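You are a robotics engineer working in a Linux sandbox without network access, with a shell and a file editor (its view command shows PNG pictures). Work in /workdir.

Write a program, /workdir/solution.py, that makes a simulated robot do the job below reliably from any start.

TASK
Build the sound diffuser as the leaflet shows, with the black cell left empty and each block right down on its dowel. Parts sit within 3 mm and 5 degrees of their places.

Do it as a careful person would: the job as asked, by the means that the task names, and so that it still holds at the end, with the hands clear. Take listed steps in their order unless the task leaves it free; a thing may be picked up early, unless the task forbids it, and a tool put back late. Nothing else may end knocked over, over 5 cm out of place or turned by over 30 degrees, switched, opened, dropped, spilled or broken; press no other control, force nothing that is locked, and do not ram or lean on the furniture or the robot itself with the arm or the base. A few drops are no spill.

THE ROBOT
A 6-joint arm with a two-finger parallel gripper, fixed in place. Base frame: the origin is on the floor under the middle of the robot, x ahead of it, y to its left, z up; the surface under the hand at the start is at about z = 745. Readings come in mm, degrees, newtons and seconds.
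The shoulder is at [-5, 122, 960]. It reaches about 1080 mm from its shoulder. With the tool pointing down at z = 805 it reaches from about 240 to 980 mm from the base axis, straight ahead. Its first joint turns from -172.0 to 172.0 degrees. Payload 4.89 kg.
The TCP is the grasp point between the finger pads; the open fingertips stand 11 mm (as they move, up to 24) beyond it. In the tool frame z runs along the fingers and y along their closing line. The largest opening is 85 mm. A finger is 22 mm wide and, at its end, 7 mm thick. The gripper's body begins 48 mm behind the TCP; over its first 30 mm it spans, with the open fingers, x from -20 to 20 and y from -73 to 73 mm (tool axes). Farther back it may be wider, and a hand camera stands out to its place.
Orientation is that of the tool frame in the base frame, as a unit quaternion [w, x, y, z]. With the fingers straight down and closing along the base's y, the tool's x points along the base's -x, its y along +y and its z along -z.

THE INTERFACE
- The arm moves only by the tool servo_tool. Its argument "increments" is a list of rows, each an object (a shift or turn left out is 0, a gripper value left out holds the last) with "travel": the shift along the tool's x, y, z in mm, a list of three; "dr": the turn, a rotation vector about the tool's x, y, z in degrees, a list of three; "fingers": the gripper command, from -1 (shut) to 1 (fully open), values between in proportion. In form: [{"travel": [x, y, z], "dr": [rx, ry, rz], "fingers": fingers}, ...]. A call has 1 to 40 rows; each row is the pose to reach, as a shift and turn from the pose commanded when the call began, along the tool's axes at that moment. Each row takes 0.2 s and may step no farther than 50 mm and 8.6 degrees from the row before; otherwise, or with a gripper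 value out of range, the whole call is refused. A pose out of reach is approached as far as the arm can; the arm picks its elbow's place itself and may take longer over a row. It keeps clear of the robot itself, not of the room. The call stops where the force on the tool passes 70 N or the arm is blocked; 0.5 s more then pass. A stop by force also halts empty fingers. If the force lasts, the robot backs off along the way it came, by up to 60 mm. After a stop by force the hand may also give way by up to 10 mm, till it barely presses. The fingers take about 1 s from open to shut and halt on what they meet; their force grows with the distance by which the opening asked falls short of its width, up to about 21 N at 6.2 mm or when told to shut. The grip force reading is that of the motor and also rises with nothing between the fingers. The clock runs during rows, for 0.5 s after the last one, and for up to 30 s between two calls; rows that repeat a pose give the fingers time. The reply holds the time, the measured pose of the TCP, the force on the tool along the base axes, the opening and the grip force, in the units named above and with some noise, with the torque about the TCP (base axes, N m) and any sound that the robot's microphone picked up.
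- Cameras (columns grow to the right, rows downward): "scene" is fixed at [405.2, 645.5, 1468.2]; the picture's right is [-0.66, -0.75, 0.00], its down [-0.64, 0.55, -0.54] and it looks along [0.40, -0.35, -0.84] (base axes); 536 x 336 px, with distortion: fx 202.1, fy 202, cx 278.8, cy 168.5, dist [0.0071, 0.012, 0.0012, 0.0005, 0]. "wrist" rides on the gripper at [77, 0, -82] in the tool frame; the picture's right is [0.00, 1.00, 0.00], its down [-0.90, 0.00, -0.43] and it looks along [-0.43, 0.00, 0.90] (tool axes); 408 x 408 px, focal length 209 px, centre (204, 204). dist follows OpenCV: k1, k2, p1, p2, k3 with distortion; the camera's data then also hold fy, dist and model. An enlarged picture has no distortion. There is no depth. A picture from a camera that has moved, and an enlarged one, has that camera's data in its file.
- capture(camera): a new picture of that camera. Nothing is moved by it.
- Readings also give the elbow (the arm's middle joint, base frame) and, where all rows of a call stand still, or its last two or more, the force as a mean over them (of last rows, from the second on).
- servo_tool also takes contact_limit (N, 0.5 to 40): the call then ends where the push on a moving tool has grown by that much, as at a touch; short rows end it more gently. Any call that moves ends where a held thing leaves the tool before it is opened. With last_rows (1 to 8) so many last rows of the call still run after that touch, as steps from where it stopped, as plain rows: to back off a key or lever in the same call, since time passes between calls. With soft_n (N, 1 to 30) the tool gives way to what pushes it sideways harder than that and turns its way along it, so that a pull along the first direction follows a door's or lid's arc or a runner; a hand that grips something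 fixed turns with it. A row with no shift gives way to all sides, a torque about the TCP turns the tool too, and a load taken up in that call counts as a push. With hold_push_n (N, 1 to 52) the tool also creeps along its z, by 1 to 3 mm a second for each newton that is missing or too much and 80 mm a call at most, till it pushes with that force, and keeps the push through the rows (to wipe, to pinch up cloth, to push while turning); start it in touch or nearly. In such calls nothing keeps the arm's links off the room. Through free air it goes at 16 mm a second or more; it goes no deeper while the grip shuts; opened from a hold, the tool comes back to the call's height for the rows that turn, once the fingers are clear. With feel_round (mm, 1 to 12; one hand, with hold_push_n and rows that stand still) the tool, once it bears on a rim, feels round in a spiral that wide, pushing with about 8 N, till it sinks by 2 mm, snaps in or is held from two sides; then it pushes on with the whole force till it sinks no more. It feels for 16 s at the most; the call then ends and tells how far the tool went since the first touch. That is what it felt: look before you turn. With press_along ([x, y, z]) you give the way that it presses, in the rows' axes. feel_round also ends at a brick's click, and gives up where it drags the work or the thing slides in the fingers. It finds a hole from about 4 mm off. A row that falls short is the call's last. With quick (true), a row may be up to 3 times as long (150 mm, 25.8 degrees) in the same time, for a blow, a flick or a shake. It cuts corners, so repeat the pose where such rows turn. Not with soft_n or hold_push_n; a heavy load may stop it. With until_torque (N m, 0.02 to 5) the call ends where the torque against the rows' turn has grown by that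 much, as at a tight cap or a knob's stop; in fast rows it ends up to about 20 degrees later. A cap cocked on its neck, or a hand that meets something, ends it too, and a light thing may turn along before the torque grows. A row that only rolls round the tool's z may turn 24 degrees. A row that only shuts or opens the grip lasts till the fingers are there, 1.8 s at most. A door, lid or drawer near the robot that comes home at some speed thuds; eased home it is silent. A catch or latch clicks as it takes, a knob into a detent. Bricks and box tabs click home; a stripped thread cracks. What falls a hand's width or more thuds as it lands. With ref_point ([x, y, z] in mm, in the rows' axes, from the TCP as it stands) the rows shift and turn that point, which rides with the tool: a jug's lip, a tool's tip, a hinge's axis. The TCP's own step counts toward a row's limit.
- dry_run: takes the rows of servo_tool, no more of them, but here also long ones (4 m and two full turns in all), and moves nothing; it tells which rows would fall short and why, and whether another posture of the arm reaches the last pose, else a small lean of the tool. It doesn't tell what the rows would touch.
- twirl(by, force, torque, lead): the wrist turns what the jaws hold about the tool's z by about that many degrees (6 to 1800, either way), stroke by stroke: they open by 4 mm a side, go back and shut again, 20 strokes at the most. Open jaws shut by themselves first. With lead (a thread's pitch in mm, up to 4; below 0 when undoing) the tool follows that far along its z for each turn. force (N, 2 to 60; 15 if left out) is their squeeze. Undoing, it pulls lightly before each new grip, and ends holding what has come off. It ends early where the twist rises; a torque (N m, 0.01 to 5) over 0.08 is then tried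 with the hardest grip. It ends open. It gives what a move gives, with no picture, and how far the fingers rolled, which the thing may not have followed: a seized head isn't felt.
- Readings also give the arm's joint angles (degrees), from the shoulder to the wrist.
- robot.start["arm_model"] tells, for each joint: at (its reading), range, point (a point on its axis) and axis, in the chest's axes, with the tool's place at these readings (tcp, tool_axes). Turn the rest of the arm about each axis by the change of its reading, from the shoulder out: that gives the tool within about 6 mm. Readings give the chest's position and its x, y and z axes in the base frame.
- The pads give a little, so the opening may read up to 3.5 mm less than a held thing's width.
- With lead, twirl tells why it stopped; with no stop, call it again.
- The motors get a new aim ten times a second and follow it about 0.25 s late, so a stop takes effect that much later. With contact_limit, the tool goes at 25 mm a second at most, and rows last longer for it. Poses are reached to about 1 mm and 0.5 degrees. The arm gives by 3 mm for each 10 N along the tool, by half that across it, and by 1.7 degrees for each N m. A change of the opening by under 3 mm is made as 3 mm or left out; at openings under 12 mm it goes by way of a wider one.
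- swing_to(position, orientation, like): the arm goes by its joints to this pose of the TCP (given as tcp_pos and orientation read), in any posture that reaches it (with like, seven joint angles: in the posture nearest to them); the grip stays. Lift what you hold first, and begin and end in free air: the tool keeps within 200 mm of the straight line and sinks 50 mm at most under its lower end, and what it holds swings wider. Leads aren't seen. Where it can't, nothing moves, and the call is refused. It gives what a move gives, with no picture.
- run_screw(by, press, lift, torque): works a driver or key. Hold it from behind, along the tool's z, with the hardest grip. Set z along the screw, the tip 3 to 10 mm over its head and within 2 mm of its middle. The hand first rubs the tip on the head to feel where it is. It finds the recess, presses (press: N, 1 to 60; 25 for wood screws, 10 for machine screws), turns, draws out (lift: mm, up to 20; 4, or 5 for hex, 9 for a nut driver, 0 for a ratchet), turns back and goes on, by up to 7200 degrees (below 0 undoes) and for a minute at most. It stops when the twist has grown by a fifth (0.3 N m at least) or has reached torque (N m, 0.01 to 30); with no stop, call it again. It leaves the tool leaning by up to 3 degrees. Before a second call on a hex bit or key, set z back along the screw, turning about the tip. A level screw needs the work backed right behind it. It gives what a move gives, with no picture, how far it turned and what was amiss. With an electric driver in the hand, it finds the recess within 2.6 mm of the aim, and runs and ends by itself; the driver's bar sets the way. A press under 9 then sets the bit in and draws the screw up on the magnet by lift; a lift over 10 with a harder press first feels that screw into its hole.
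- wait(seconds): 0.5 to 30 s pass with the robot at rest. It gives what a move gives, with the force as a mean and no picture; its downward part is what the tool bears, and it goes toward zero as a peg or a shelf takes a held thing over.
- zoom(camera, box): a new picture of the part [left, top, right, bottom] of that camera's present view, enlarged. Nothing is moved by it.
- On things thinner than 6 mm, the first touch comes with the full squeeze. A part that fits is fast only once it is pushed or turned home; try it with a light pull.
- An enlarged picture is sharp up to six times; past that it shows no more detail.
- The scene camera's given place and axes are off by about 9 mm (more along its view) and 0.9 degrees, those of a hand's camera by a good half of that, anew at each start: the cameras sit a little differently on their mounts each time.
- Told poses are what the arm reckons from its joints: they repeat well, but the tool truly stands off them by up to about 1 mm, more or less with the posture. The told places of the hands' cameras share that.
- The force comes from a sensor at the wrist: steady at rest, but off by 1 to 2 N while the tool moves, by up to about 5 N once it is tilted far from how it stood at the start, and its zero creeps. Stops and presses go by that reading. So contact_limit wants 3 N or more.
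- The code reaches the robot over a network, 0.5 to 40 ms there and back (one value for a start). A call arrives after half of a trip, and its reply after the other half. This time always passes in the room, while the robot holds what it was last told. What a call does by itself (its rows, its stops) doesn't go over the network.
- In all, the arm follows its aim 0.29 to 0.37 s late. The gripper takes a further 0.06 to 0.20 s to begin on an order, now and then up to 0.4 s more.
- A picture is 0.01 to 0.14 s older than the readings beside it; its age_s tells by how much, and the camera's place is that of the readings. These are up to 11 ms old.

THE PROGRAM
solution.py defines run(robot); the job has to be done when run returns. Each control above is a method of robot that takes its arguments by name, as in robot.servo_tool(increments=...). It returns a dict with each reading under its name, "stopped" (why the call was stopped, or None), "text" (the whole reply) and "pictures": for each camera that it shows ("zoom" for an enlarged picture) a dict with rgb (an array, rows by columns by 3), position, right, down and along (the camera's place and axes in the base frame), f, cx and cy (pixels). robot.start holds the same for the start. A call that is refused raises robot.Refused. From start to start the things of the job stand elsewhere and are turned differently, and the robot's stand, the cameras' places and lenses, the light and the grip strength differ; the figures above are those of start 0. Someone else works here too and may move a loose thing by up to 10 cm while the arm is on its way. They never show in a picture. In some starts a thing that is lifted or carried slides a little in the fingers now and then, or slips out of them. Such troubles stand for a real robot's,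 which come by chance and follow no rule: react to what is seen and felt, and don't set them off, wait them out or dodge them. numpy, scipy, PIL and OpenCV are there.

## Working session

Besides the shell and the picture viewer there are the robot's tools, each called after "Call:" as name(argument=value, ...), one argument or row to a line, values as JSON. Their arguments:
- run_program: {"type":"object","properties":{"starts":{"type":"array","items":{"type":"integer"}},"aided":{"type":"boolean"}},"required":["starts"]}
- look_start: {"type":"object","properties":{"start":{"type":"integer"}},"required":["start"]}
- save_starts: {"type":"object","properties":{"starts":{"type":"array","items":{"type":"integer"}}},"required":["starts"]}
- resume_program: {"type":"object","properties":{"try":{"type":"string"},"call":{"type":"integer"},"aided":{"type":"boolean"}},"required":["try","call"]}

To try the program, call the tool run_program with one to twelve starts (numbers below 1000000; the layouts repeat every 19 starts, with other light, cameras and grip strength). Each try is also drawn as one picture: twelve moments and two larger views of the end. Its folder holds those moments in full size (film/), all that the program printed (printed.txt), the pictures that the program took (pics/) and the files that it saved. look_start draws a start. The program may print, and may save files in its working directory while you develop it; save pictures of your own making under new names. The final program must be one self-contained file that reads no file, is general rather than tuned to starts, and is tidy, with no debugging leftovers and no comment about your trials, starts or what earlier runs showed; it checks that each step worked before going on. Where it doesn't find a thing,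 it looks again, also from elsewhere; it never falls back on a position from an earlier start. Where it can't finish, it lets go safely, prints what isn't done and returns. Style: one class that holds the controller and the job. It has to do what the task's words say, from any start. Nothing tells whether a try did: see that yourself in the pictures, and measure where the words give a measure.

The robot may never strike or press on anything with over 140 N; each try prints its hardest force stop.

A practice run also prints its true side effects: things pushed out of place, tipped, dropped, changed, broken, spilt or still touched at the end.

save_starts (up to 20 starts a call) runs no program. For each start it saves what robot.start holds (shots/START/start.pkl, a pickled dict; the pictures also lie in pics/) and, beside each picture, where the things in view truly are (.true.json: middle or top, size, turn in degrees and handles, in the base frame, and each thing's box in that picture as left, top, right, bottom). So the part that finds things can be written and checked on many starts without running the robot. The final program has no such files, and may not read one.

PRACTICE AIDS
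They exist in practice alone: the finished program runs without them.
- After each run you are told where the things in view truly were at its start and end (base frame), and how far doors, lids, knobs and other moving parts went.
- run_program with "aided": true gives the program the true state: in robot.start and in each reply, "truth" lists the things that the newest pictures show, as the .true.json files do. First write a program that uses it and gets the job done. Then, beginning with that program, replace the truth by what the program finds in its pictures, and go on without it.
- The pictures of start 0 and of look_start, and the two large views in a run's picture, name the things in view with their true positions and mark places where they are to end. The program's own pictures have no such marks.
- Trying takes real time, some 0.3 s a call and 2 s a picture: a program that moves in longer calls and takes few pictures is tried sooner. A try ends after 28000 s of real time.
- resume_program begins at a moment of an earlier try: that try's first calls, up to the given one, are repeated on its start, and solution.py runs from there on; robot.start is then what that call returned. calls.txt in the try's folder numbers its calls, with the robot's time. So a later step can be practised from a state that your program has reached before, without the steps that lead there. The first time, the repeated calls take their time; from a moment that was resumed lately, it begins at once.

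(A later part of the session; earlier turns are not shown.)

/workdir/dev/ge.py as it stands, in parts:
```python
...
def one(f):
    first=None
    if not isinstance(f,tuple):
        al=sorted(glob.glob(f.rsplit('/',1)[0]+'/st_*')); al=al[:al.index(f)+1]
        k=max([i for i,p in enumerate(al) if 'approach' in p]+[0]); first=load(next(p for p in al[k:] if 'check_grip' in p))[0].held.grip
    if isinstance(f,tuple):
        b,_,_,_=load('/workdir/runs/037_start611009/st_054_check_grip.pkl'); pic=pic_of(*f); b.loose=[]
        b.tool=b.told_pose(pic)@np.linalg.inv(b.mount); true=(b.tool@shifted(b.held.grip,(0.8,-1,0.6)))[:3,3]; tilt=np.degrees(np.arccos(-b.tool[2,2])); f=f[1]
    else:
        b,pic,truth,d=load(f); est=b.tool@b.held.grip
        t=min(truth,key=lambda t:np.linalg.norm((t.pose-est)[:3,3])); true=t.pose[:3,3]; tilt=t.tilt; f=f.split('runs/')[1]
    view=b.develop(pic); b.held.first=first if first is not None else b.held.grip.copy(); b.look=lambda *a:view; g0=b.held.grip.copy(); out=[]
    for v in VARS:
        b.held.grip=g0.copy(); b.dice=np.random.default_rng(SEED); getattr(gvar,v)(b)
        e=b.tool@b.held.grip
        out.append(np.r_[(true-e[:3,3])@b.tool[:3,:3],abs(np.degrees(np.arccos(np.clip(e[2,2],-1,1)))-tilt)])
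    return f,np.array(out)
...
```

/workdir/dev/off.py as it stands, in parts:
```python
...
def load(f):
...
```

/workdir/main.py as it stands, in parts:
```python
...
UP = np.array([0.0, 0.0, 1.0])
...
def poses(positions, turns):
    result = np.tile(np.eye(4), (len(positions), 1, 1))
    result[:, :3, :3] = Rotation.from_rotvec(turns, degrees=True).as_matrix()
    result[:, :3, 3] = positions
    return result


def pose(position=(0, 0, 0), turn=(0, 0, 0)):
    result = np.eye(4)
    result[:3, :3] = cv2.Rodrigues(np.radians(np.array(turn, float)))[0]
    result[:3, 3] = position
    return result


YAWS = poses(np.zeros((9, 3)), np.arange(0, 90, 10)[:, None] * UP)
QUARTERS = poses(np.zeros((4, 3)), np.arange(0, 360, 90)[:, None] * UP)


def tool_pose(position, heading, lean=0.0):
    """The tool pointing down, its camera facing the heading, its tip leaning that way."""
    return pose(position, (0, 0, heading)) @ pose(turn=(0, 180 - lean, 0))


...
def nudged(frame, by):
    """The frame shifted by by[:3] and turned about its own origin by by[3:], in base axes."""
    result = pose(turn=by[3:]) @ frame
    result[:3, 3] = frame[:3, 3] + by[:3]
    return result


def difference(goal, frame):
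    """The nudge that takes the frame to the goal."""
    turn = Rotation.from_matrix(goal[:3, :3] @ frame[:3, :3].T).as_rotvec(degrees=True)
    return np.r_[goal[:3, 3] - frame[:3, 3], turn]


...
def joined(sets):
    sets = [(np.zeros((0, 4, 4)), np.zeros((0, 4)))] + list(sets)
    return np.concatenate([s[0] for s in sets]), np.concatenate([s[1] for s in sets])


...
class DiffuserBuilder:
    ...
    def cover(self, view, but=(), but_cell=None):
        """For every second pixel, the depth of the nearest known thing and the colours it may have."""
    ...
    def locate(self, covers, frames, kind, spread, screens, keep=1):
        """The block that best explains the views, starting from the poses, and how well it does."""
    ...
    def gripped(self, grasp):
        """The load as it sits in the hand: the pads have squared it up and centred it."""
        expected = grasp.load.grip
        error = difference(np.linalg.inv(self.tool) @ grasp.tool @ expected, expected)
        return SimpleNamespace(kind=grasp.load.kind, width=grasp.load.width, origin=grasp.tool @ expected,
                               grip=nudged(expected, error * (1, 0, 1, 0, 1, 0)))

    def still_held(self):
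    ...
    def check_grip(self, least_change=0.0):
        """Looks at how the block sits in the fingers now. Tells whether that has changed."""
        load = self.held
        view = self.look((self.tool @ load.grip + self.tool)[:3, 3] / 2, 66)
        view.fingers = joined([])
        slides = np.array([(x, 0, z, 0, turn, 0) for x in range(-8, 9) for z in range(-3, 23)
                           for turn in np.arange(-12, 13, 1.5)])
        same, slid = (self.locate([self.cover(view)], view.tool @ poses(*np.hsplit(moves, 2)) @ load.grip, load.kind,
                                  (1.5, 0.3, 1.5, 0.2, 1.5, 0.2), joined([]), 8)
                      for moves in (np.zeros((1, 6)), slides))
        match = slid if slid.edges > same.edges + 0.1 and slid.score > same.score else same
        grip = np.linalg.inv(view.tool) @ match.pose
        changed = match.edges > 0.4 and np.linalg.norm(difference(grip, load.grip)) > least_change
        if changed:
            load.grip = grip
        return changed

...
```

```bash
cd /workdir/dev && cat > grule.py <<'EOF'
import pickle,numpy as np,itertools
np.set_printoptions(suppress=True,precision=1,linewidth=200)
R=[r for r in pickle.load(open('gcand.pkl','rb')) if not any(k in r[0] for k in ('010_start11/st_058','011_start14/st_383'))]; print(len(R))
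def bad(c): return np.hypot(c['err'][0],c['err'][2])>2.8 or c['err'][3]>3.5
print('oracle',sum(all(bad(c) for c in o.values()) for f,o in R))
for n in R[0][1]: print(n,sum(bad(o[n]) for f,o in R))
def merit(c,we,ws,up,rot,side,wsc=1):
    d=c['df']; return wsc*c['score']+we*c['edges']+ws*c['share']-up*max(0,-d[2]-1)-rot*abs(d[4])-side*abs(d[0])
res=[]
for names in (('s07','g15'),('s15','g15'),('s15','z15','g15'),('s07','z07','g10'),('s07','z07','g15'),('s15','z07','g15'),tuple(R[0][1])):
    best=[]
    for p in itertools.product((0,1,2),(0,0.5,1,2),(0,0.05,0.15),(0,0.01,0.02,0.04),(0,0.02)):
        best.append((sum(bad(max((o[n] for n in names),key=lambda c:merit(c,*p))) for f,o in R),p))
    best.sort(); print(names,best[:4],'median',best[len(best)//2][0])
import sys
names=('s15','z07','g15'); p=(0,1,0.05,0.02,0)
for f,o in R:
    c=max((o[n] for n in names),key=lambda c:merit(c,*p))
    if bad(c):
        print(f)
        for n,c in o.items(): print('   ',n,'sc %.2f edg %.2f share %.2f col %.2f sp %.2f seen %.2f'%(c['score'],c['edges'],c['share'],c['colour'],c['spill'],c['seen']),c['df'][[0,2,4]],c['err'][[0,2,3]])
EOF
python3 grule.py
```

```text
854
oracle 3
s07 39
s15 29
z07 13
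z15 15
g10 46
g15 44
('s07', 'g15') [(np.int64(9), (0, 0, 0, 0.04, 0.02)), (np.int64(9), (0, 0, 0.05, 0.04, 0.02)), (np.int64(9), (0, 0, 0.15, 0.04, 0.02)), (np.int64(9), (0, 0.5, 0, 0.04, 0))] median 12
('s15', 'g15') [(np.int64(9), (0, 0.5, 0.15, 0.04, 0)), (np.int64(9), (0, 0.5, 0.15, 0.04, 0.02)), (np.int64(9), (0, 1, 0.15, 0.04, 0)), (np.int64(9), (0, 1, 0.15, 0.04, 0.02))] median 13
('s15', 'z15', 'g15') [(np.int64(5), (1, 0, 0.15, 0.04, 0.02)), (np.int64(5), (2, 0, 0.05, 0.04, 0.02)), (np.int64(5), (2, 0, 0.15, 0.04, 0.02)), (np.int64(6), (0, 0.5, 0.15, 0.04, 0.02))] median 9
('s07', 'z07', 'g10') [(np.int64(3), (0, 1, 0, 0.04, 0)), (np.int64(3), (0, 1, 0, 0.04, 0.02)), (np.int64(3), (0, 1, 0.05, 0.04, 0)), (np.int64(3), (0, 1, 0.05, 0.04, 0.02))] median 7
('s07', 'z07', 'g15') [(np.int64(4), (0, 0.5, 0, 0.04, 0)), (np.int64(4), (0, 0.5, 0, 0.04, 0.02)), (np.int64(4), (0, 0.5, 0.05, 0.04, 0)), (np.int64(4), (0, 0.5, 0.05, 0.04, 0.02))] median 7
('s15', 'z07', 'g15') [(np.int64(4), (0, 0.5, 0.15, 0.04, 0)), (np.int64(4), (0, 0.5, 0.15, 0.04, 0.02)), (np.int64(4), (0, 1, 0.15, 0.04, 0)), (np.int64(4), (0, 1, 0.15, 0.04, 0.02))] median 7
('s07', 's15', 'z07', 'z15', 'g10', 'g15') [(np.int64(3), (0, 2, 0, 0.04, 0.02)), (np.int64(3), (0, 2, 0.05, 0.04, 0.02)), (np.int64(3), (0, 2, 0.15, 0.04, 0.02)), (np.int64(4), (0, 0.5, 0.05, 0.04, 0))] median 7
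011_start14/st_291_check_grip.pkl
    s07 sc 2.40 edg 1.00 share 0.75 col 1.00 sp 0.00 seen 1.00 [ 0.3 -0.2  1.6] [-0.4 -0.4  1.5]
    s15 sc 2.40 edg 1.00 share 0.78 col 1.00 sp 0.00 seen 1.00 [0.4 0.3 2.8] [-0.5 -1.   2.6]
    z07 sc 2.40 edg 1.00 share 0.70 col 1.00 sp 0.00 seen 1.00 [ 0.2 -0.5  1. ] [-0.3 -0.2  0.9]
    z15 sc 2.40 edg 1.00 share 0.81 col 1.00 sp 0.00 seen 1.00 [0.5 0.6 3.2] [-0.5 -1.2  3.1]
    g10 sc 2.40 edg 1.00 share 0.78 col 1.00 sp 0.00 seen 1.00 [0.9 1.7 6.1] [-1.  -2.4  5.9]
    g15 sc 2.40 edg 1.00 share 0.83 col 1.00 sp 0.00 seen 1.00 [0.8 1.4 5.3] [-0.9 -2.1  5.1]
013_start9/st_160_check_grip.pkl
    s07 sc 0.88 edg 0.98 share 0.52 col 0.69 sp 0.13 seen 0.80 [-1.3  0.3 -0.7] [0.8 0.2 0.7]
    s15 sc 1.05 edg 0.76 share 0.38 col 0.90 sp 0.15 seen 0.80 [-1.  -3.1 -1.1] [0.5 3.6 0.4]
    z07 sc 0.80 edg 0.98 share 0.41 col 0.68 sp 0.14 seen 0.79 [-0.6  0.   1.7] [0.1 0.5 1.3]
    z15 sc 0.73 edg 0.98 share 0.49 col 0.64 sp 0.14 seen 0.79 [-0.  -0.3  2.5] [-0.4  0.8  2. ]
    g10 sc 0.80 edg 0.97 share 0.46 col 0.65 sp 0.07 seen 0.79 [-0.3 -0.1  2.2] [-0.2  0.6  1.8]
    g15 sc 0.76 edg 0.97 share 0.47 col 0.64 sp 0.09 seen 0.79 [-0.2 -0.2  2.3] [-0.3  0.7  1.9]
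015_start106/st_225_check_grip.pkl
    s07 sc 1.02 edg 1.00 share 0.37 col 0.78 sp 0.05 seen 0.63 [ 0.8 -1.1 -0.3] [-0.8  2.   0.6]
    s15 sc 1.08 edg 1.00 share 0.40 col 0.79 sp 0.00 seen 0.63 [-1.1  0.2 -1.3] [1.  0.7 1.5]
    z07 sc 1.08 edg 1.00 share 0.41 col 0.79 sp 0.00 seen 0.63 [-1.4  0.5 -1.4] [1.3 0.4 1.6]
    z15 sc 1.07 edg 1.00 share 0.40 col 0.79 sp 0.00 seen 0.63 [-0.8  0.  -1.1] [0.8 0.8 1.3]
    g10 sc 1.49 edg 0.97 share 0.40 col 0.96 sp 0.09 seen 0.65 [ -3.3  -1.9 -14.5] [ 3.3  2.8 14.7]
    g15 sc 1.48 edg 0.95 share 0.35 col 0.96 sp 0.10 seen 0.65 [ -3.1  -2.2 -14.4] [ 3.1  3.  14.7]
017_start111/st_251_check_grip.pkl
    s07 sc -0.30 edg 0.11 share 0.17 col 0.86 sp 0.27 seen 1.00 [-1.2  0.5  0.5] [-14.1   7.4   0.8]
    s15 sc 0.71 edg 0.39 share 0.37 col 0.96 sp 0.09 seen 1.00 [-6.2 -1.1  0.7] [-9.1  9.   0.9]
    z07 sc 0.22 edg 0.41 share 0.38 col 0.87 sp 0.26 seen 1.00 [-3.3 10.   0.4] [-12.   -2.1   0.7]
    z15 sc 0.42 edg 0.42 share 0.37 col 0.96 sp 0.28 seen 1.00 [-5.  12.1 -1.2] [-10.3  -4.2   1. ]
    g10 sc 1.45 edg 0.75 share 0.57 col 0.98 sp 0.14 seen 1.00 [-14.    7.4  -6.6] [-1.2  0.5  6.3]
    g15 sc 1.62 edg 0.81 share 0.72 col 1.00 sp 0.11 seen 1.00 [-14.8   7.6  -3.9] [-0.4  0.3  3.7]
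017_start116/st_259_check_grip.pkl
    s07 sc 2.33 edg 0.98 share 0.88 col 0.99 sp 0.00 seen 1.00 [ 0.1 -0.6 -0.4] [-0.6 -0.3  0.4]
    s15 sc 2.39 edg 0.99 share 0.92 col 1.00 sp 0.00 seen 1.00 [1.1 1.5 2.5] [-1.6 -2.3  2.4]
    z07 sc 2.33 edg 0.98 share 0.89 col 0.99 sp 0.00 seen 1.00 [ 0.2 -0.7 -0.3] [-0.7 -0.2  0.4]
    z15 sc 2.36 edg 0.98 share 0.86 col 1.00 sp 0.00 seen 1.00 [0.6 0.6 1.2] [-1.1 -1.5  1.2]
    g10 sc 2.40 edg 1.00 share 0.86 col 1.00 sp 0.00 seen 1.00 [2.8 4.2 6.4] [-3.3 -5.1  6.3]
    g15 sc 2.40 edg 1.00 share 0.89 col 1.00 sp 0.00 seen 1.00 [1.5 2.3 3.6] [-2.  -3.2  3.5]
028_start315006/st_279_check_grip.pkl
    s07 sc 1.16 edg 0.94 share 0.78 col 0.63 sp 0.00 seen 1.00 [-0.5  1.6  1.2] [-0.  -3.   0.7]
    s15 sc 1.13 edg 0.94 share 0.80 col 0.62 sp 0.00 seen 1.00 [-0.3  1.4  1.2] [-0.2 -2.8  0.7]
    z07 sc 1.12 edg 0.94 share 0.82 col 0.61 sp 0.00 seen 1.00 [-0.2  1.2  1. ] [-0.3 -2.6  0.6]
    z15 sc 1.16 edg 0.94 share 0.80 col 0.63 sp 0.00 seen 1.00 [-0.4  1.5  1.2] [-0.1 -2.9  0.7]
    g10 sc 1.12 edg 0.93 share 0.80 col 0.62 sp 0.00 seen 1.00 [-0.3  1.4  1.2] [-0.2 -2.7  0.7]
    g15 sc 1.15 edg 0.94 share 0.80 col 0.63 sp 0.00 seen 1.00 [-0.4  1.5  1.2] [-0.1 -2.9  0.7]
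035_start5076/st_244_check_grip.pkl
    s07 sc 2.09 edg 0.99 share 0.79 col 0.98 sp 0.00 seen 1.00 [-0.7  3.5 -0.8] [0.8 0.9 3.9]
    s15 sc 2.10 edg 0.99 share 0.76 col 0.98 sp 0.00 seen 1.00 [-0.9  3.9 -0.9] [1.  0.5 3.8]
    z07 sc 2.12 edg 1.00 share 0.79 col 0.98 sp 0.00 seen 1.00 [-1.   4.7  0.3] [ 1.1 -0.4  5. ]
    z15 sc 2.10 edg 0.99 share 0.79 col 0.98 sp 0.00 seen 1.00 [-0.9  4.3 -0.1] [1.  0.1 4.6]
    g10 sc 2.10 edg 0.99 share 0.79 col 0.98 sp 0.00 seen 1.00 [-0.9  4.3 -0.2] [1.  0.1 4.5]
    g15 sc 2.12 edg 1.00 share 0.76 col 0.98 sp 0.00 seen 1.00 [-1.   3.9 -1.1] [1.  0.5 3.6]
011_start10/st_219_check_grip.pkl
    s07 sc 1.20 edg 0.97 share 0.79 col 0.63 sp 0.00 seen 1.00 [-0.5 -0.5 -0.3] [  0.4   0.8 178.4]
    s15 sc 1.21 edg 0.98 share 0.76 col 0.62 sp 0.00 seen 1.00 [-0.4 -0.7 -0.4] [  0.3   1.  178.3]
    z07 sc 1.21 edg 0.97 share 0.76 col 0.63 sp 0.00 seen 1.00 [-0.6 -0.3 -0.1] [  0.5   0.6 178.5]
    z15 sc 1.21 edg 0.98 share 0.79 col 0.62 sp 0.00 seen 1.00 [-0.4 -0.9 -0.8] [  0.2   1.2 177.8]
    g10 sc 1.22 edg 0.98 share 0.88 col 0.63 sp 0.00 seen 1.00 [-0.4 -1.1 -1.5] [  0.2   1.4 177.2]
    g15 sc 1.18 edg 0.97 share 0.76 col 0.62 sp 0.00 seen 1.00 [-0.6  0.6  2.5] [  0.4  -0.3 176.8]
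```

```bash
cd /workdir/dev && cat > grule2.py <<'EOF'
exec(open('grule.py').read().split("res=[]")[0])
for names in (('z07','g10'),('z07','g15'),('s07','z07','g10'),('s07','z07','g15')):
    print(names)
    for we,ws in ((0,0),(1,0),(2,0),(0,1)):
        row=[]
        for rot in (0.02,0.03,0.04,0.06,0.08):
            cs=[max((o[n] for n in names),key=lambda c:merit(c,we,ws,0,rot,0)) for f,o in R]
            row.append('%d/%.2f'%(sum(map(bad,cs)),np.mean([min(5,c['err'][3]) for c in cs])))
        print('  we',we,'ws',ws,row)
names=('z07','g10')
for f,o in R:
    c=max((o[n] for n in names),key=lambda c:merit(c,1,0,0,0.04,0))
    if bad(c):
        print(f)
        for n,c in o.items(): print('   ',n,'sc %.2f edg %.2f share %.2f col %.2f sp %.2f seen %.2f'%(c['score'],c['edges'],c['share'],c['colour'],c['spill'],c['seen']),c['df'][[0,2,4]],c['err'][[0,2,3]])
EOF
python3 grule2.py
```

```text
854
oracle 3
s07 39
s15 29
z07 13
z15 15
g10 46
g15 44
('z07', 'g10')
  we 0 ws 0 ['11/0.46', '12/0.46', '11/0.45', '11/0.44', '13/0.44']
  we 1 ws 0 ['9/0.45', '7/0.44', '9/0.45', '9/0.44', '11/0.43']
  we 2 ws 0 ['9/0.46', '7/0.44', '7/0.44', '8/0.43', '9/0.44']
  we 0 ws 1 ['9/0.44', '7/0.43', '6/0.42', '7/0.43', '9/0.43']
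('z07', 'g15')
  we 0 ws 0 ['11/0.46', '12/0.46', '11/0.45', '11/0.43', '14/0.45']
  we 1 ws 0 ['10/0.46', '7/0.43', '8/0.43', '10/0.44', '10/0.43']
  we 2 ws 0 ['10/0.46', '8/0.44', '7/0.43', '9/0.44', '10/0.43']
  we 0 ws 1 ['9/0.45', '8/0.43', '7/0.43', '7/0.42', '9/0.43']
('s07', 'z07', 'g10')
  we 0 ws 0 ['8/0.44', '9/0.43', '8/0.43', '9/0.42', '11/0.42']
  we 1 ws 0 ['7/0.44', '5/0.42', '6/0.42', '6/0.41', '8/0.41']
  we 2 ws 0 ['7/0.44', '5/0.42', '5/0.42', '5/0.41', '6/0.41']
  we 0 ws 1 ['6/0.42', '4/0.42', '3/0.41', '4/0.41', '5/0.41']
('s07', 'z07', 'g15')
  we 0 ws 0 ['8/0.43', '8/0.43', '7/0.42', '8/0.41', '11/0.42']
  we 1 ws 0 ['7/0.43', '4/0.41', '4/0.40', '6/0.41', '7/0.40']
  we 2 ws 0 ['7/0.44', '5/0.41', '4/0.40', '5/0.41', '6/0.40']
  we 0 ws 1 ['6/0.42', '4/0.41', '4/0.40', '4/0.40', '6/0.40']
010_start12/st_256_check_grip.pkl
    s07 sc 2.24 edg 1.00 share 0.98 col 0.96 sp 0.01 seen 1.00 [-0.3 38.7 -0.4] [1.  0.7 0.1]
    s15 sc 2.23 edg 1.00 share 0.98 col 0.96 sp 0.01 seen 1.00 [-0.3 38.9 -0.3] [1.1 0.6 0.1]
    z07 sc 0.99 edg 0.53 share 0.47 col 0.86 sp 0.05 seen 1.00 [-0.3 20.5 -0.8] [ 1.  19.   0.5]
    z15 sc 0.70 edg 0.55 share 0.44 col 0.76 sp 0.06 seen 1.00 [-0.3 18.6 -0.6] [ 1.  20.9  0.3]
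    g10 sc 1.02 edg 0.49 share 0.18 col 0.93 sp 0.00 seen 0.91 [-2.3  3.6 13.7] [ 3.  35.8 14. ]
    g15 sc 1.25 edg 0.62 share 0.26 col 0.94 sp 0.00 seen 0.92 [-0.6  4.1 16.4] [ 1.3 35.4 16.7]
017_start111/st_251_check_grip.pkl
    s07 sc -0.30 edg 0.11 share 0.17 col 0.86 sp 0.27 seen 1.00 [-1.2  0.5  0.5] [-14.1   7.4   0.8]
    s15 sc 0.71 edg 0.39 share 0.37 col 0.96 sp 0.09 seen 1.00 [-6.2 -1.1  0.7] [-9.1  9.   0.9]
    z07 sc 0.22 edg 0.41 share 0.38 col 0.87 sp 0.26 seen 1.00 [-3.3 10.   0.4] [-12.   -2.1   0.7]
    z15 sc 0.42 edg 0.42 share 0.37 col 0.96 sp 0.28 seen 1.00 [-5.  12.1 -1.2] [-10.3  -4.2   1. ]
    g10 sc 1.45 edg 0.75 share 0.57 col 0.98 sp 0.14 seen 1.00 [-14.    7.4  -6.6] [-1.2  0.5  6.3]
    g15 sc 1.62 edg 0.81 share 0.72 col 1.00 sp 0.11 seen 1.00 [-14.8   7.6  -3.9] [-0.4  0.3  3.7]
029_start108/st_218_check_grip.pkl
    s07 sc 1.57 edg 0.76 share 0.44 col 1.00 sp 0.34 seen 1.00 [0.5 0.9 2.5] [1.8 3.1 9.4]
    s15 sc 2.05 edg 0.88 share 0.53 col 1.00 sp 0.10 seen 1.00 [4.1 2.4 1.7] [-1.8  1.5 10.2]
    z07 sc 2.06 edg 0.89 share 0.58 col 1.00 sp 0.11 seen 1.00 [3.3 3.4 3.2] [-0.9  0.6  8.7]
    z15 sc 2.05 edg 0.88 share 0.53 col 1.00 sp 0.10 seen 1.00 [4.  2.6 1.9] [-1.7  1.4 10. ]
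    g10 sc 2.28 edg 1.00 share 0.86 col 1.00 sp 0.11 seen 1.00 [ 2.2  4.  12.1] [ 0.2 -0.   0.1]
    g15 sc 2.27 edg 0.99 share 0.90 col 1.00 sp 0.11 seen 1.00 [ 2.3  4.  11.1] [ 0.1 -0.1  0.9]
035_start5059/st_104_check_grip.pkl
    s07 sc 2.29 edg 0.97 share 0.76 col 1.00 sp 0.04 seen 1.00 [ 0.4 -0.4  2.8] [ 0.4 -0.3  1.6]
    s15 sc 2.31 edg 0.97 share 0.86 col 1.00 sp 0.03 seen 1.00 [ 0.2 -0.3  5.5] [ 0.5 -0.3  1.1]
    z07 sc 2.19 edg 0.91 share 0.59 col 1.00 sp 0.03 seen 1.00 [ 1.7 -1.4  0.7] [-1.   0.7  3.6]
    z15 sc 2.30 edg 0.97 share 0.76 col 1.00 sp 0.05 seen 1.00 [ 0.6 -0.5  3.5] [ 0.2 -0.2  0.8]
    g10 sc 2.31 edg 0.97 share 0.88 col 1.00 sp 0.03 seen 1.00 [ 0.2 -0.3  5.5] [ 0.6 -0.4  1.2]
    g15 sc 2.31 edg 0.97 share 0.86 col 1.00 sp 0.03 seen 1.00 [ 0.2 -0.3  5.5] [ 0.6 -0.4  1.2]
035_start5076/st_244_check_grip.pkl
    s07 sc 2.09 edg 0.99 share 0.79 col 0.98 sp 0.00 seen 1.00 [-0.7  3.5 -0.8] [0.8 0.9 3.9]
    s15 sc 2.10 edg 0.99 share 0.76 col 0.98 sp 0.00 seen 1.00 [-0.9  3.9 -0.9] [1.  0.5 3.8]
    z07 sc 2.12 edg 1.00 share 0.79 col 0.98 sp 0.00 seen 1.00 [-1.   4.7  0.3] [ 1.1 -0.4  5. ]
    z15 sc 2.10 edg 0.99 share 0.79 col 0.98 sp 0.00 seen 1.00 [-0.9  4.3 -0.1] [1.  0.1 4.6]
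    g10 sc 2.10 edg 0.99 share 0.79 col 0.98 sp 0.00 seen 1.00 [-0.9  4.3 -0.2] [1.  0.1 4.5]
    g15 sc 2.12 edg 1.00 share 0.76 col 0.98 sp 0.00 seen 1.00 [-1.   3.9 -1.1] [1.  0.5 3.6]
010_start12/st_234_check_grip.pkl
    s07 sc 2.26 edg 0.98 share 0.96 col 0.98 sp 0.03 seen 1.00 [-0.3 35.3 -0.2] [1.4 0.1 0.4]
    s15 sc 2.26 edg 0.98 share 0.96 col 0.98 sp 0.03 seen 1.00 [-0.3 35.3 -0.2] [1.4 0.2 0.4]
    z07 sc 1.00 edg 0.50 share 0.43 col 0.87 sp 0.00 seen 1.00 [ 3.1 20.4  1.4] [-2.  15.   0.7]
    z15 sc 1.55 edg 0.63 share 0.60 col 0.97 sp 0.02 seen 1.00 [ 2.7 28.9 -1.4] [-1.5  6.5  0.2]
    g10 sc 1.58 edg 0.64 share 0.55 col 0.98 sp 0.03 seen 1.00 [ 6.5 26.3  0.6] [-5.3  9.2  0.1]
    g15 sc 1.58 edg 0.67 share 0.40 col 0.97 sp 0.05 seen 1.00 [ 5.8 27.7 -5.1] [-4.6  7.7  3.8]
010_start18/st_220_check_grip.pkl
    s07 sc 1.98 edg 0.98 share 0.95 col 1.00 sp 0.00 seen 1.00 [-0.  35.7  0.1] [ 0.6 -0.   0.1]
    s15 sc 1.98 edg 0.98 share 0.95 col 1.00 sp 0.00 seen 1.00 [ 0.  35.7  0.1] [0.6 0.  0.1]
    z07 sc 0.85 edg 0.68 share 0.60 col 0.89 sp 0.12 seen 1.00 [ 0.2 18.4 -0.9] [ 0.4 17.3  0.9]
    z15 sc 1.47 edg 0.73 share 0.58 col 1.00 sp 0.00 seen 1.00 [ 3.7 27.9 -1.5] [-3.1  7.8  1.7]
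    g10 sc 1.22 edg 0.82 share 0.42 col 0.84 sp 0.00 seen 1.00 [-0.3 19.   8.1] [ 0.9 16.7  8.2]
    g15 sc 1.25 edg 0.84 share 0.37 col 0.84 sp 0.00 seen 1.00 [-0.  18.7  7.7] [ 0.6 17.   7.8]
011_start10/st_219_check_grip.pkl
    s07 sc 1.20 edg 0.97 share 0.79 col 0.63 sp 0.00 seen 1.00 [-0.5 -0.5 -0.3] [  0.4   0.8 178.4]
    s15 sc 1.21 edg 0.98 share 0.76 col 0.62 sp 0.00 seen 1.00 [-0.4 -0.7 -0.4] [  0.3   1.  178.3]
    z07 sc 1.21 edg 0.97 share 0.76 col 0.63 sp 0.00 seen 1.00 [-0.6 -0.3 -0.1] [  0.5   0.6 178.5]
    z15 sc 1.21 edg 0.98 share 0.79 col 0.62 sp 0.00 seen 1.00 [-0.4 -0.9 -0.8] [  0.2   1.2 177.8]
    g10 sc 1.22 edg 0.98 share 0.88 col 0.63 sp 0.00 seen 1.00 [-0.4 -1.1 -1.5] [  0.2   1.4 177.2]
    g15 sc 1.18 edg 0.97 share 0.76 col 0.62 sp 0.00 seen 1.00 [-0.6  0.6  2.5] [  0.4  -0.3 176.8]
028_start111/st_202_check_grip.pkl
    s07 sc 2.26 edg 0.97 share 0.90 col 0.98 sp 0.03 seen 1.00 [-0.3 -0.3 -0.3] [0.6 0.6 0.3]
    s15 sc 2.26 edg 0.97 share 0.90 col 0.98 sp 0.03 seen 1.00 [-0.3 -0.3 -0.5] [0.7 0.5 0.5]
    z07 sc 2.26 edg 0.97 share 0.90 col 0.98 sp 0.03 seen 1.00 [-0.2 -0.4 -0.4] [0.6 0.7 0.4]
    z15 sc 2.26 edg 0.97 share 0.90 col 0.98 sp 0.03 seen 1.00 [-0.3 -0.2 -0.5] [0.7 0.5 0.5]
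    g10 sc 2.39 edg 1.00 share 0.62 col 1.00 sp 0.01 seen 1.00 [0.3 0.6 3.5] [ 0.  -0.4  3.5]
    g15 sc 2.39 edg 1.00 share 0.60 col 1.00 sp 0.01 seen 1.00 [0.3 0.6 3.4] [ 0.1 -0.3  3.4]
```

```bash
cd /workdir && python3 - <<'EOF'
s=open('main.py').read()
old=s[s.index("        slides = np.array([(x, 0, z, 0, turn, 0) for x in range(-8, 9)"):s.index("        grip = np.linalg.inv(view.tool) @ match.pose\n")]
new='''        cover, taken = self.cover(view), view.tool @ load.first_grip
        guesses = ((load.grip[None], 0.7), (SLIDES @ load.first_grip, 0.7), (SWINGS @ load.first_grip, 1.5))
        matches = [self.locate([cover], view.tool @ frames, load.kind, (play, 0.7, play, 0.2, play, 0.2), joined([]), 8)
                   for frames, play in guesses]
        match = max(matches, key=lambda match: match.score + match.edges
                    - 0.03 * np.linalg.norm(difference(match.pose, taken)[3:]))
'''
s=s.replace(old,new)
s=s.replace('''        return SimpleNamespace(kind=grasp.load.kind, width=grasp.load.width, origin=grasp.tool @ expected,
                               grip=nudged(expected, error * (1, 0, 1, 0, 1, 0)))
''','''        grip = nudged(expected, error * (1, 0, 1, 0, 1, 0))
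        return SimpleNamespace(kind=grasp.load.kind, width=grasp.load.width, origin=grasp.tool @ expected,
                               grip=grip, first_grip=grip)
''')
s=s.replace('''QUARTERS = poses(np.zeros((4, 3)), np.arange(0, 360, 90)[:, None] * UP)
''','''QUARTERS = poses(np.zeros((4, 3)), np.arange(0, 360, 90)[:, None] * UP)

# How a held block may shift between the pads, in the tool's axes: straight out, or swinging as well.
SLIDES = np.array([pose((x, 0, z)) for x in np.arange(-2, 2.1, 0.5) for z in np.arange(-1, 23, 0.5)])
SWINGS = np.array([pose((x, 0, z), (0, turn, 0)) for x in range(-8, 9) for z in range(-1, 23)
                   for turn in np.arange(-12, 13, 1.5)])
''')
open('main.py','w').write(s)
EOF
awk 'length>120' main.py; cd dev; sed -i 's/b.held.first=first/b.held.first=b.held.first_grip=first/; s/if .028_start114. in f: continue/if "028_start114" in f or "\/010_" in f: continue/' ge.py; time OMP_NUM_THREADS=1 python3 ge.py 3 1 old
```

```text
319 634
old xz p50 0.73 p90 1.49 p99 2.13 n>2.2: 6 tilt>2.5: 5 tilt mean 1.00
011_start14/st_383 [  0.7   0.5 178.5]
015_start106/st_225 [ 3.5  2.8 15.1]
017_start111/st_251 [-0.4  0.3  3.7]
017_start112/st_199 [ 0.7 -2.2  0.2]
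020_start129/st_182 [1.8 1.3 0.3]
028_start315006/st_279 [ 0.  -3.1  0.7]
029_start114/st_242 [ 2.7 -1.4  0.7]
035_start5076/st_244 [ 1.1 -0.4  4.8]
011_start10/st_219 [  0.3   0.9 178.4]
017_start112/st_255 [ 0.3 -2.3  0.6]
real	1m36.361s
user	3m6.683s
sys	0m2.878s
```

```bash
cd /workdir && sed -i 's/- 0.03 \* np.linalg.norm(difference(match.pose, taken)/- 0.04 * np.linalg.norm(difference(match.pose, taken)/' main.py && ls runs/036_start611005/pics | grep png | sed 's/.png//' | sed -n 40,95p | tr '\n' ' '; python3 - <<'EOF'
import json,glob,numpy as np
for f in sorted(glob.glob('/workdir/runs/036_start611005/pics/*.json'))[48:85]:
    p=json.load(open(f)); print(f[-16:],p['position'],p['along'],p['f'])
EOF
```

```text
117_wrist 123_zoom 124_wrist 129_wrist 131_wrist 134_wrist 140_zoom 141_wrist 145_wrist 148_wrist 150_wrist 157_zoom 159_zoom 161_zoom 163_zoom 167_zoom 169_wrist 171_wrist 177_zoom 178_wrist 180_zoom 184_zoom 187_zoom 190_zoom 193_zoom 196_zoom 200_zoom 203_zoom 206_zoom 210_zoom 215_wrist 218_zoom 221_zoom 223_zoom 225_zoom 227_wrist 230_wrist 235_zoom 241_wrist 243_wrist 248_zoom 249_wrist 254_wrist 256_wrist 258_wrist 263_zoom 266_zoom 268_zoom 270_zoom 272_wrist 274_wrist 280_zoom 281_wrist 285_wrist 287_wrist 289_wrist s/148_wrist.json [391.1, 64.2, 996.9] [0.3705, 0.2243, -0.9014] 208.6
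s/150_wrist.json [380.2, 57.6, 930.4] [0.3677, 0.225, -0.9023] 208.6
cs/157_zoom.json [448.0, 95.4, 1084.2] [-0.1, 0.1467, -0.9841] 271.4
cs/159_zoom.json [418.1, 81.3, 1079.2] [0.2227, 0.1437, -0.9643] 268.8
cs/161_zoom.json [302.1, 139.4, 996.6] [0.7687, -0.0745, -0.6352] 224.7
cs/163_zoom.json [445.3, 103.9, 1084.2] [-0.0158, -0.1797, -0.9836] 271.5
cs/167_zoom.json [542.9, -143.9, 908.5] [-0.3222, 0.8064, -0.4958] 576.7
s/169_wrist.json [887.9, 429.0, 995.5] [-0.3838, 0.1868, -0.9043] 208.6
s/171_wrist.json [878.5, 499.7, 954.7] [0.0667, -0.0402, -0.997] 208.6
cs/177_zoom.json [725.1, 307.7, 987.1] [-0.0049, -0.0771, -0.997] 374.0
s/178_wrist.json [725.1, 307.7, 987.1] [-0.0049, -0.0771, -0.997] 208.6
cs/180_zoom.json [724.9, 310.4, 965.6] [-0.0085, -0.1095, -0.9939] 372.4
cs/184_zoom.json [726.2, 310.7, 965.4] [-0.0097, -0.1113, -0.9937] 372.4
cs/187_zoom.json [724.2, 311.4, 965.1] [-0.0106, -0.1131, -0.9935] 372.4
cs/190_zoom.json [725.2, 311.8, 926.3] [-0.01, -0.1121, -0.9936] 372.4
cs/193_zoom.json [725.0, 310.8, 926.6] [-0.0095, -0.1117, -0.9937] 372.4
cs/196_zoom.json [726.0, 311.2, 925.7] [-0.0095, -0.1127, -0.9936] 372.4
cs/200_zoom.json [727.4, 322.7, 927.3] [-0.0215, -0.1907, -0.9814] 365.8
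cs/203_zoom.json [727.1, 319.8, 964.5] [-0.0206, -0.1919, -0.9813] 373.8
cs/206_zoom.json [726.4, 316.4, 926.0] [-0.0172, -0.1548, -0.9878] 374.8
cs/210_zoom.json [725.2, 314.5, 927.3] [-0.0163, -0.1545, -0.9879] 374.8
s/215_wrist.json [724.6, 309.9, 984.7] [-0.0114, -0.1168, -0.9931] 208.6
cs/218_zoom.json [730.4, 323.3, 1083.8] [-0.1309, 0.1243, -0.9836] 270.9
cs/221_zoom.json [704.4, 304.2, 1078.5] [0.189, 0.1884, -0.9637] 268.1
cs/223_zoom.json [528.7, 305.7, 997.1] [0.7649, 0.0814, -0.639] 260.6
cs/225_zoom.json [726.4, 330.5, 1084.1] [0.0207, -0.1817, -0.9832] 271.3
s/227_wrist.json [433.4, 97.5, 995.6] [0.2298, -0.3635, -0.9028] 208.6
s/230_wrist.json [482.1, -13.0, 937.5] [-0.0798, 0.3163, -0.9453] 208.6
cs/235_zoom.json [544.7, 167.4, 819.6] [0.0815, -0.907, -0.4131] 372.0
s/241_wrist.json [550.4, 105.0, 997.0] [0.0392, -0.4264, -0.9036] 208.6
s/243_wrist.json [549.5, 117.9, 932.1] [0.0353, -0.4271, -0.9035] 208.6
cs/248_zoom.json [610.3, 336.0, 971.2] [0.4258, -0.0446, -0.9037] 385.5
s/249_wrist.json [610.3, 336.0, 971.3] [0.4257, -0.0446, -0.9038] 208.6
s/254_wrist.json [609.6, 335.7, 967.4] [0.4258, -0.048, -0.9035] 208.6
s/256_wrist.json [521.7, 593.2, 996.8] [0.4222, -0.0567, -0.9048] 208.6
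s/258_wrist.json [505.4, 595.9, 951.3] [0.4282, -0.0611, -0.9016] 208.6
cs/263_zoom.json [581.1, 589.6, 1083.5] [0.0862, -0.158, -0.9837] 271.3
```

```bash
cd /workdir/runs && python3 - <<'EOF'
from PIL import Image, ImageDraw
d='036_start611005/pics/'
names=['150_wrist','159_zoom','171_wrist','177_zoom','178_wrist','180_zoom','187_zoom','190_zoom','196_zoom','200_zoom','210_zoom','215_wrist']
W=Image.new('RGB',(4*380,3*380))
for i,n in enumerate(names):
    im=Image.open(d+n+'.png').convert('RGB').resize((380,380)); ImageDraw.Draw(im).text((4,4),n,fill='red'); W.paste(im,((i%4)*380,(i//4)*380))
W.save('/workdir/dev/m1.png')
EOF
```

```text
(no output)
```

View /workdir/dev/m1.png

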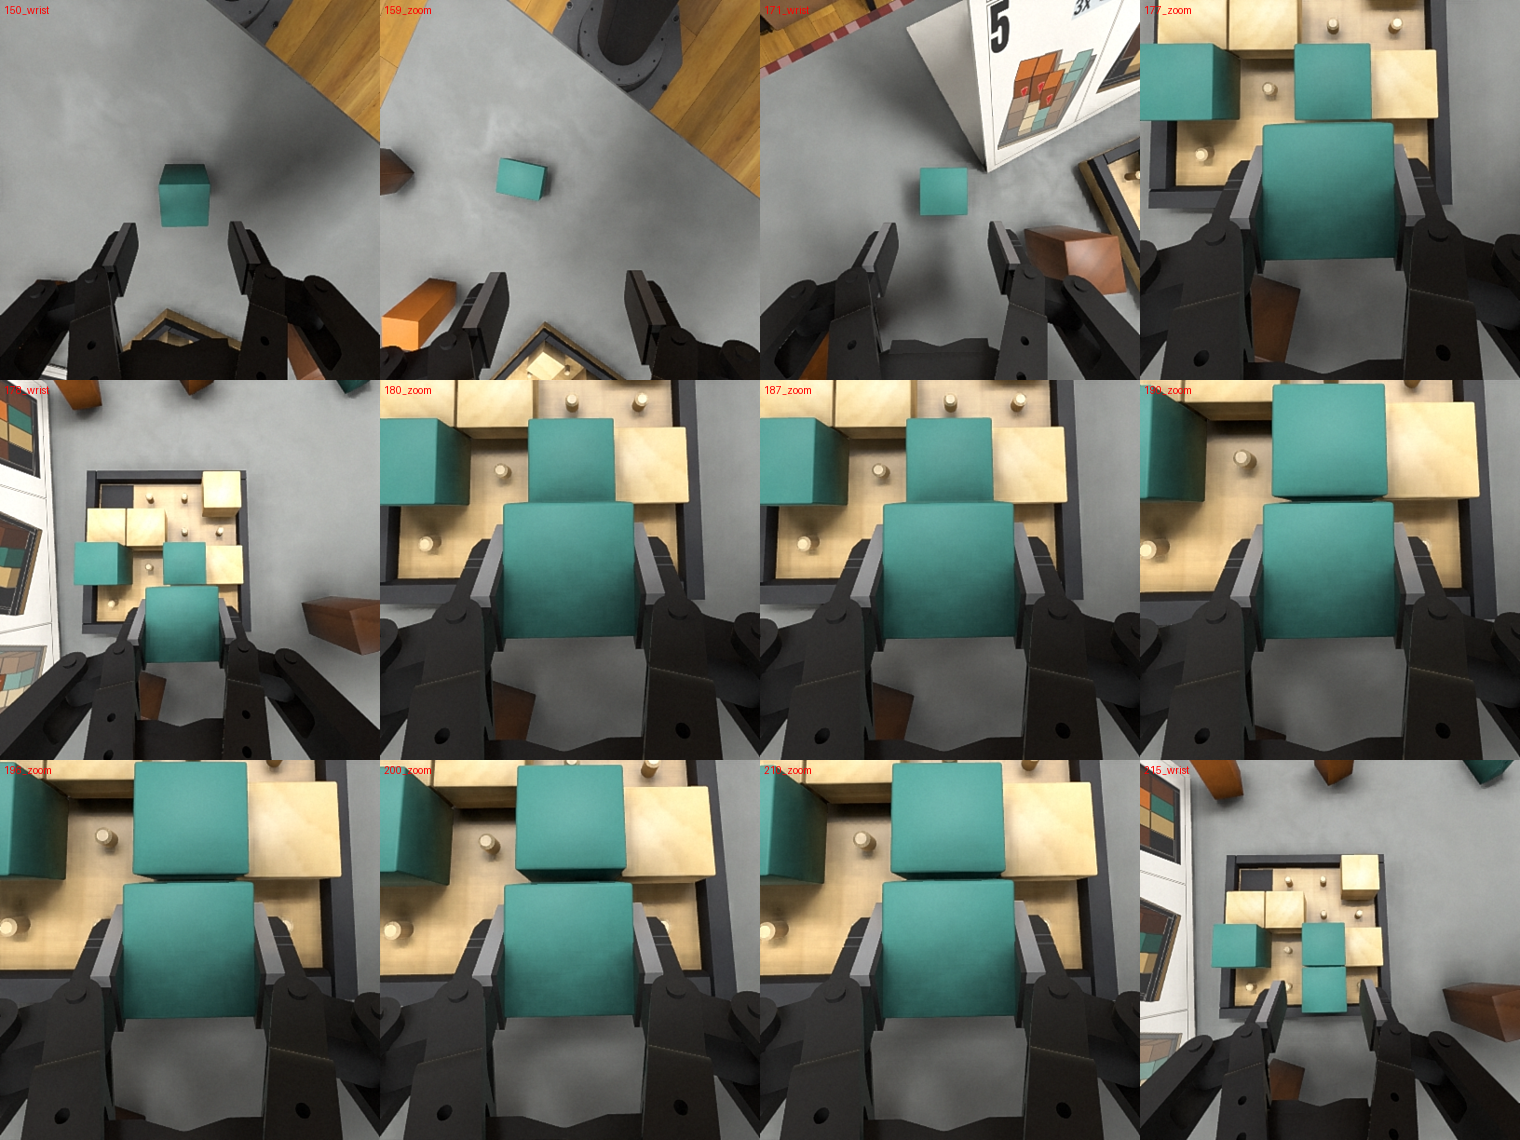

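```bash
cd /workdir/dev && grep -nE "approach +->|check_grip" ../runs/037_start611005/log.txt | sed -E 's/ +/ /g' | cut -c1-230 | sed -n 9,22p
```

```text
74:[ 82 151.8] check_grip () -> True change [-0.3 -0.07 -0.07 -0.02 -0.47 -0.03] true short d=[ 0.2 0.04 -0.53] dyaw=-0.5 tilt=0 [seen 1.00 col 0.99 edg 0.99 spill 0.00] cpu 0.3
84:[ 91 164.4] approach -> grasp[k1 for (2, 0) at (697.1,420.3,771.1 yaw 31.1 tilt 0.0) tool (697.1,420.3,787.6 yaw -148.9 tilt 180.0) lean 0 w 40 grips hold 32 open 60.0 cost -19] cpu 1.2
87:[ 96 176.4] check_grip () -> True change [-0.34 -0.21 0.45 0.08 -0.07 -0.01] true medium d=[-0.13 -0.14 0.44] dyaw=0.1 tilt=0 [seen 1.00 col 1.00 edg 0.97 spill 0.00] cpu 0.3
97:[105 191.4] approach -> grasp[k1 for (2, 2) at (599.6,492.7,771.1 yaw 74.9 tilt 0.0) tool (599.6,492.7,787.6 yaw -105.1 tilt 180.0) lean 0 w 40 grips hold 32 open 60.0 cost -19] cpu 1.1
100:[110 204.3] check_grip () -> True change [-0.59 0.12 0.3 0.04 -0.22 -0.01] true medium d=[-0.41 -0.24 0.19] dyaw=0.2 tilt=0 [seen 1.00 col 0.91 edg 0.98 spill 0.00] cpu 0.3
110:[119 219.3] approach -> grasp[k1 for (3, 2) at (445.1,98.4,771.1 yaw 31.6 tilt 0.0) tool (445.1,98.4,787.6 yaw -148.4 tilt 180.0) lean 0 w 40 grips hold 32 open 60.0 cost -19] cpu 1.1
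113:[124 232.5] check_grip () -> True change [-0.26 -0.06 0.21 0.03 -0.06 0.01] true medium d=[ 0.09 -0.26 0.1 ] dyaw=0.2 tilt=0 [seen 1.00 col 1.00 edg 0.97 spill 0.00] cpu 0.3
117:[127 238.6] check_grip (2.00) -> False change [0. 0. 0. 0. 0. 0.] true medium d=[0.19 0.04 0.3 ] dyaw=0.2 tilt=0 [seen 0.66 col 1.00 edg 1.00 spill 0.00] cpu 0.3
119:[130 241.6] check_grip (2.00) -> False change [0. 0. 0. 0. 0. 0.] true medium d=[-0.19 -0.45 -0. ] dyaw=0.2 tilt=0 [seen 0.80 col 1.00 edg 0.96 spill 0.00] cpu 0.3
128:[139 256.4] approach -> grasp[k1 for (3, 3) at (889.6,492.7,771.1 yaw 60.3 tilt 0.0) tool (884.1,495.8,802.8 yaw -29.7 tilt 150.0) lean -30 w 40 grips hold 16 open 60.0 cost 77] cpu 1.5
131:[144 268.2] check_grip () -> True change [-0.28 -0.06 0.3 0.01 -1.12 -0.02] true medium d=[ 0.18 -0.49 0.19] dyaw=-0.5 tilt=0 [seen 1.00 col 1.00 edg 0.98 spill 0.12] cpu 0.3
135:[147 274.2] check_grip (2.00) -> False change [0. 0. 0. 0. 0. 0.] true medium d=[0.19 0.25 0.19] dyaw=0.4 tilt=1 [seen 1.00 col 1.00 edg 0.99 spill 0.18] cpu 0.3
137:[150 277.1] check_grip (2.00) -> False change [0. 0. 0. 0. 0. 0.] true medium d=[0.39 0.45 0.39] dyaw=0.4 tilt=1 [seen 1.00 col 1.00 edg 1.00 spill 0.15] cpu 0.3
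146:[159 290.0] approach -> grasp[k2 for (0, 1) at (582.2,585.7,782.1 yaw 81.9 tilt 0.0) tool (582.2,585.7,809.6 yaw -8.1 tilt 180.0) lean 0 w 40 grips hold 32 open 60.0 cost -18] cpu 1.0
```

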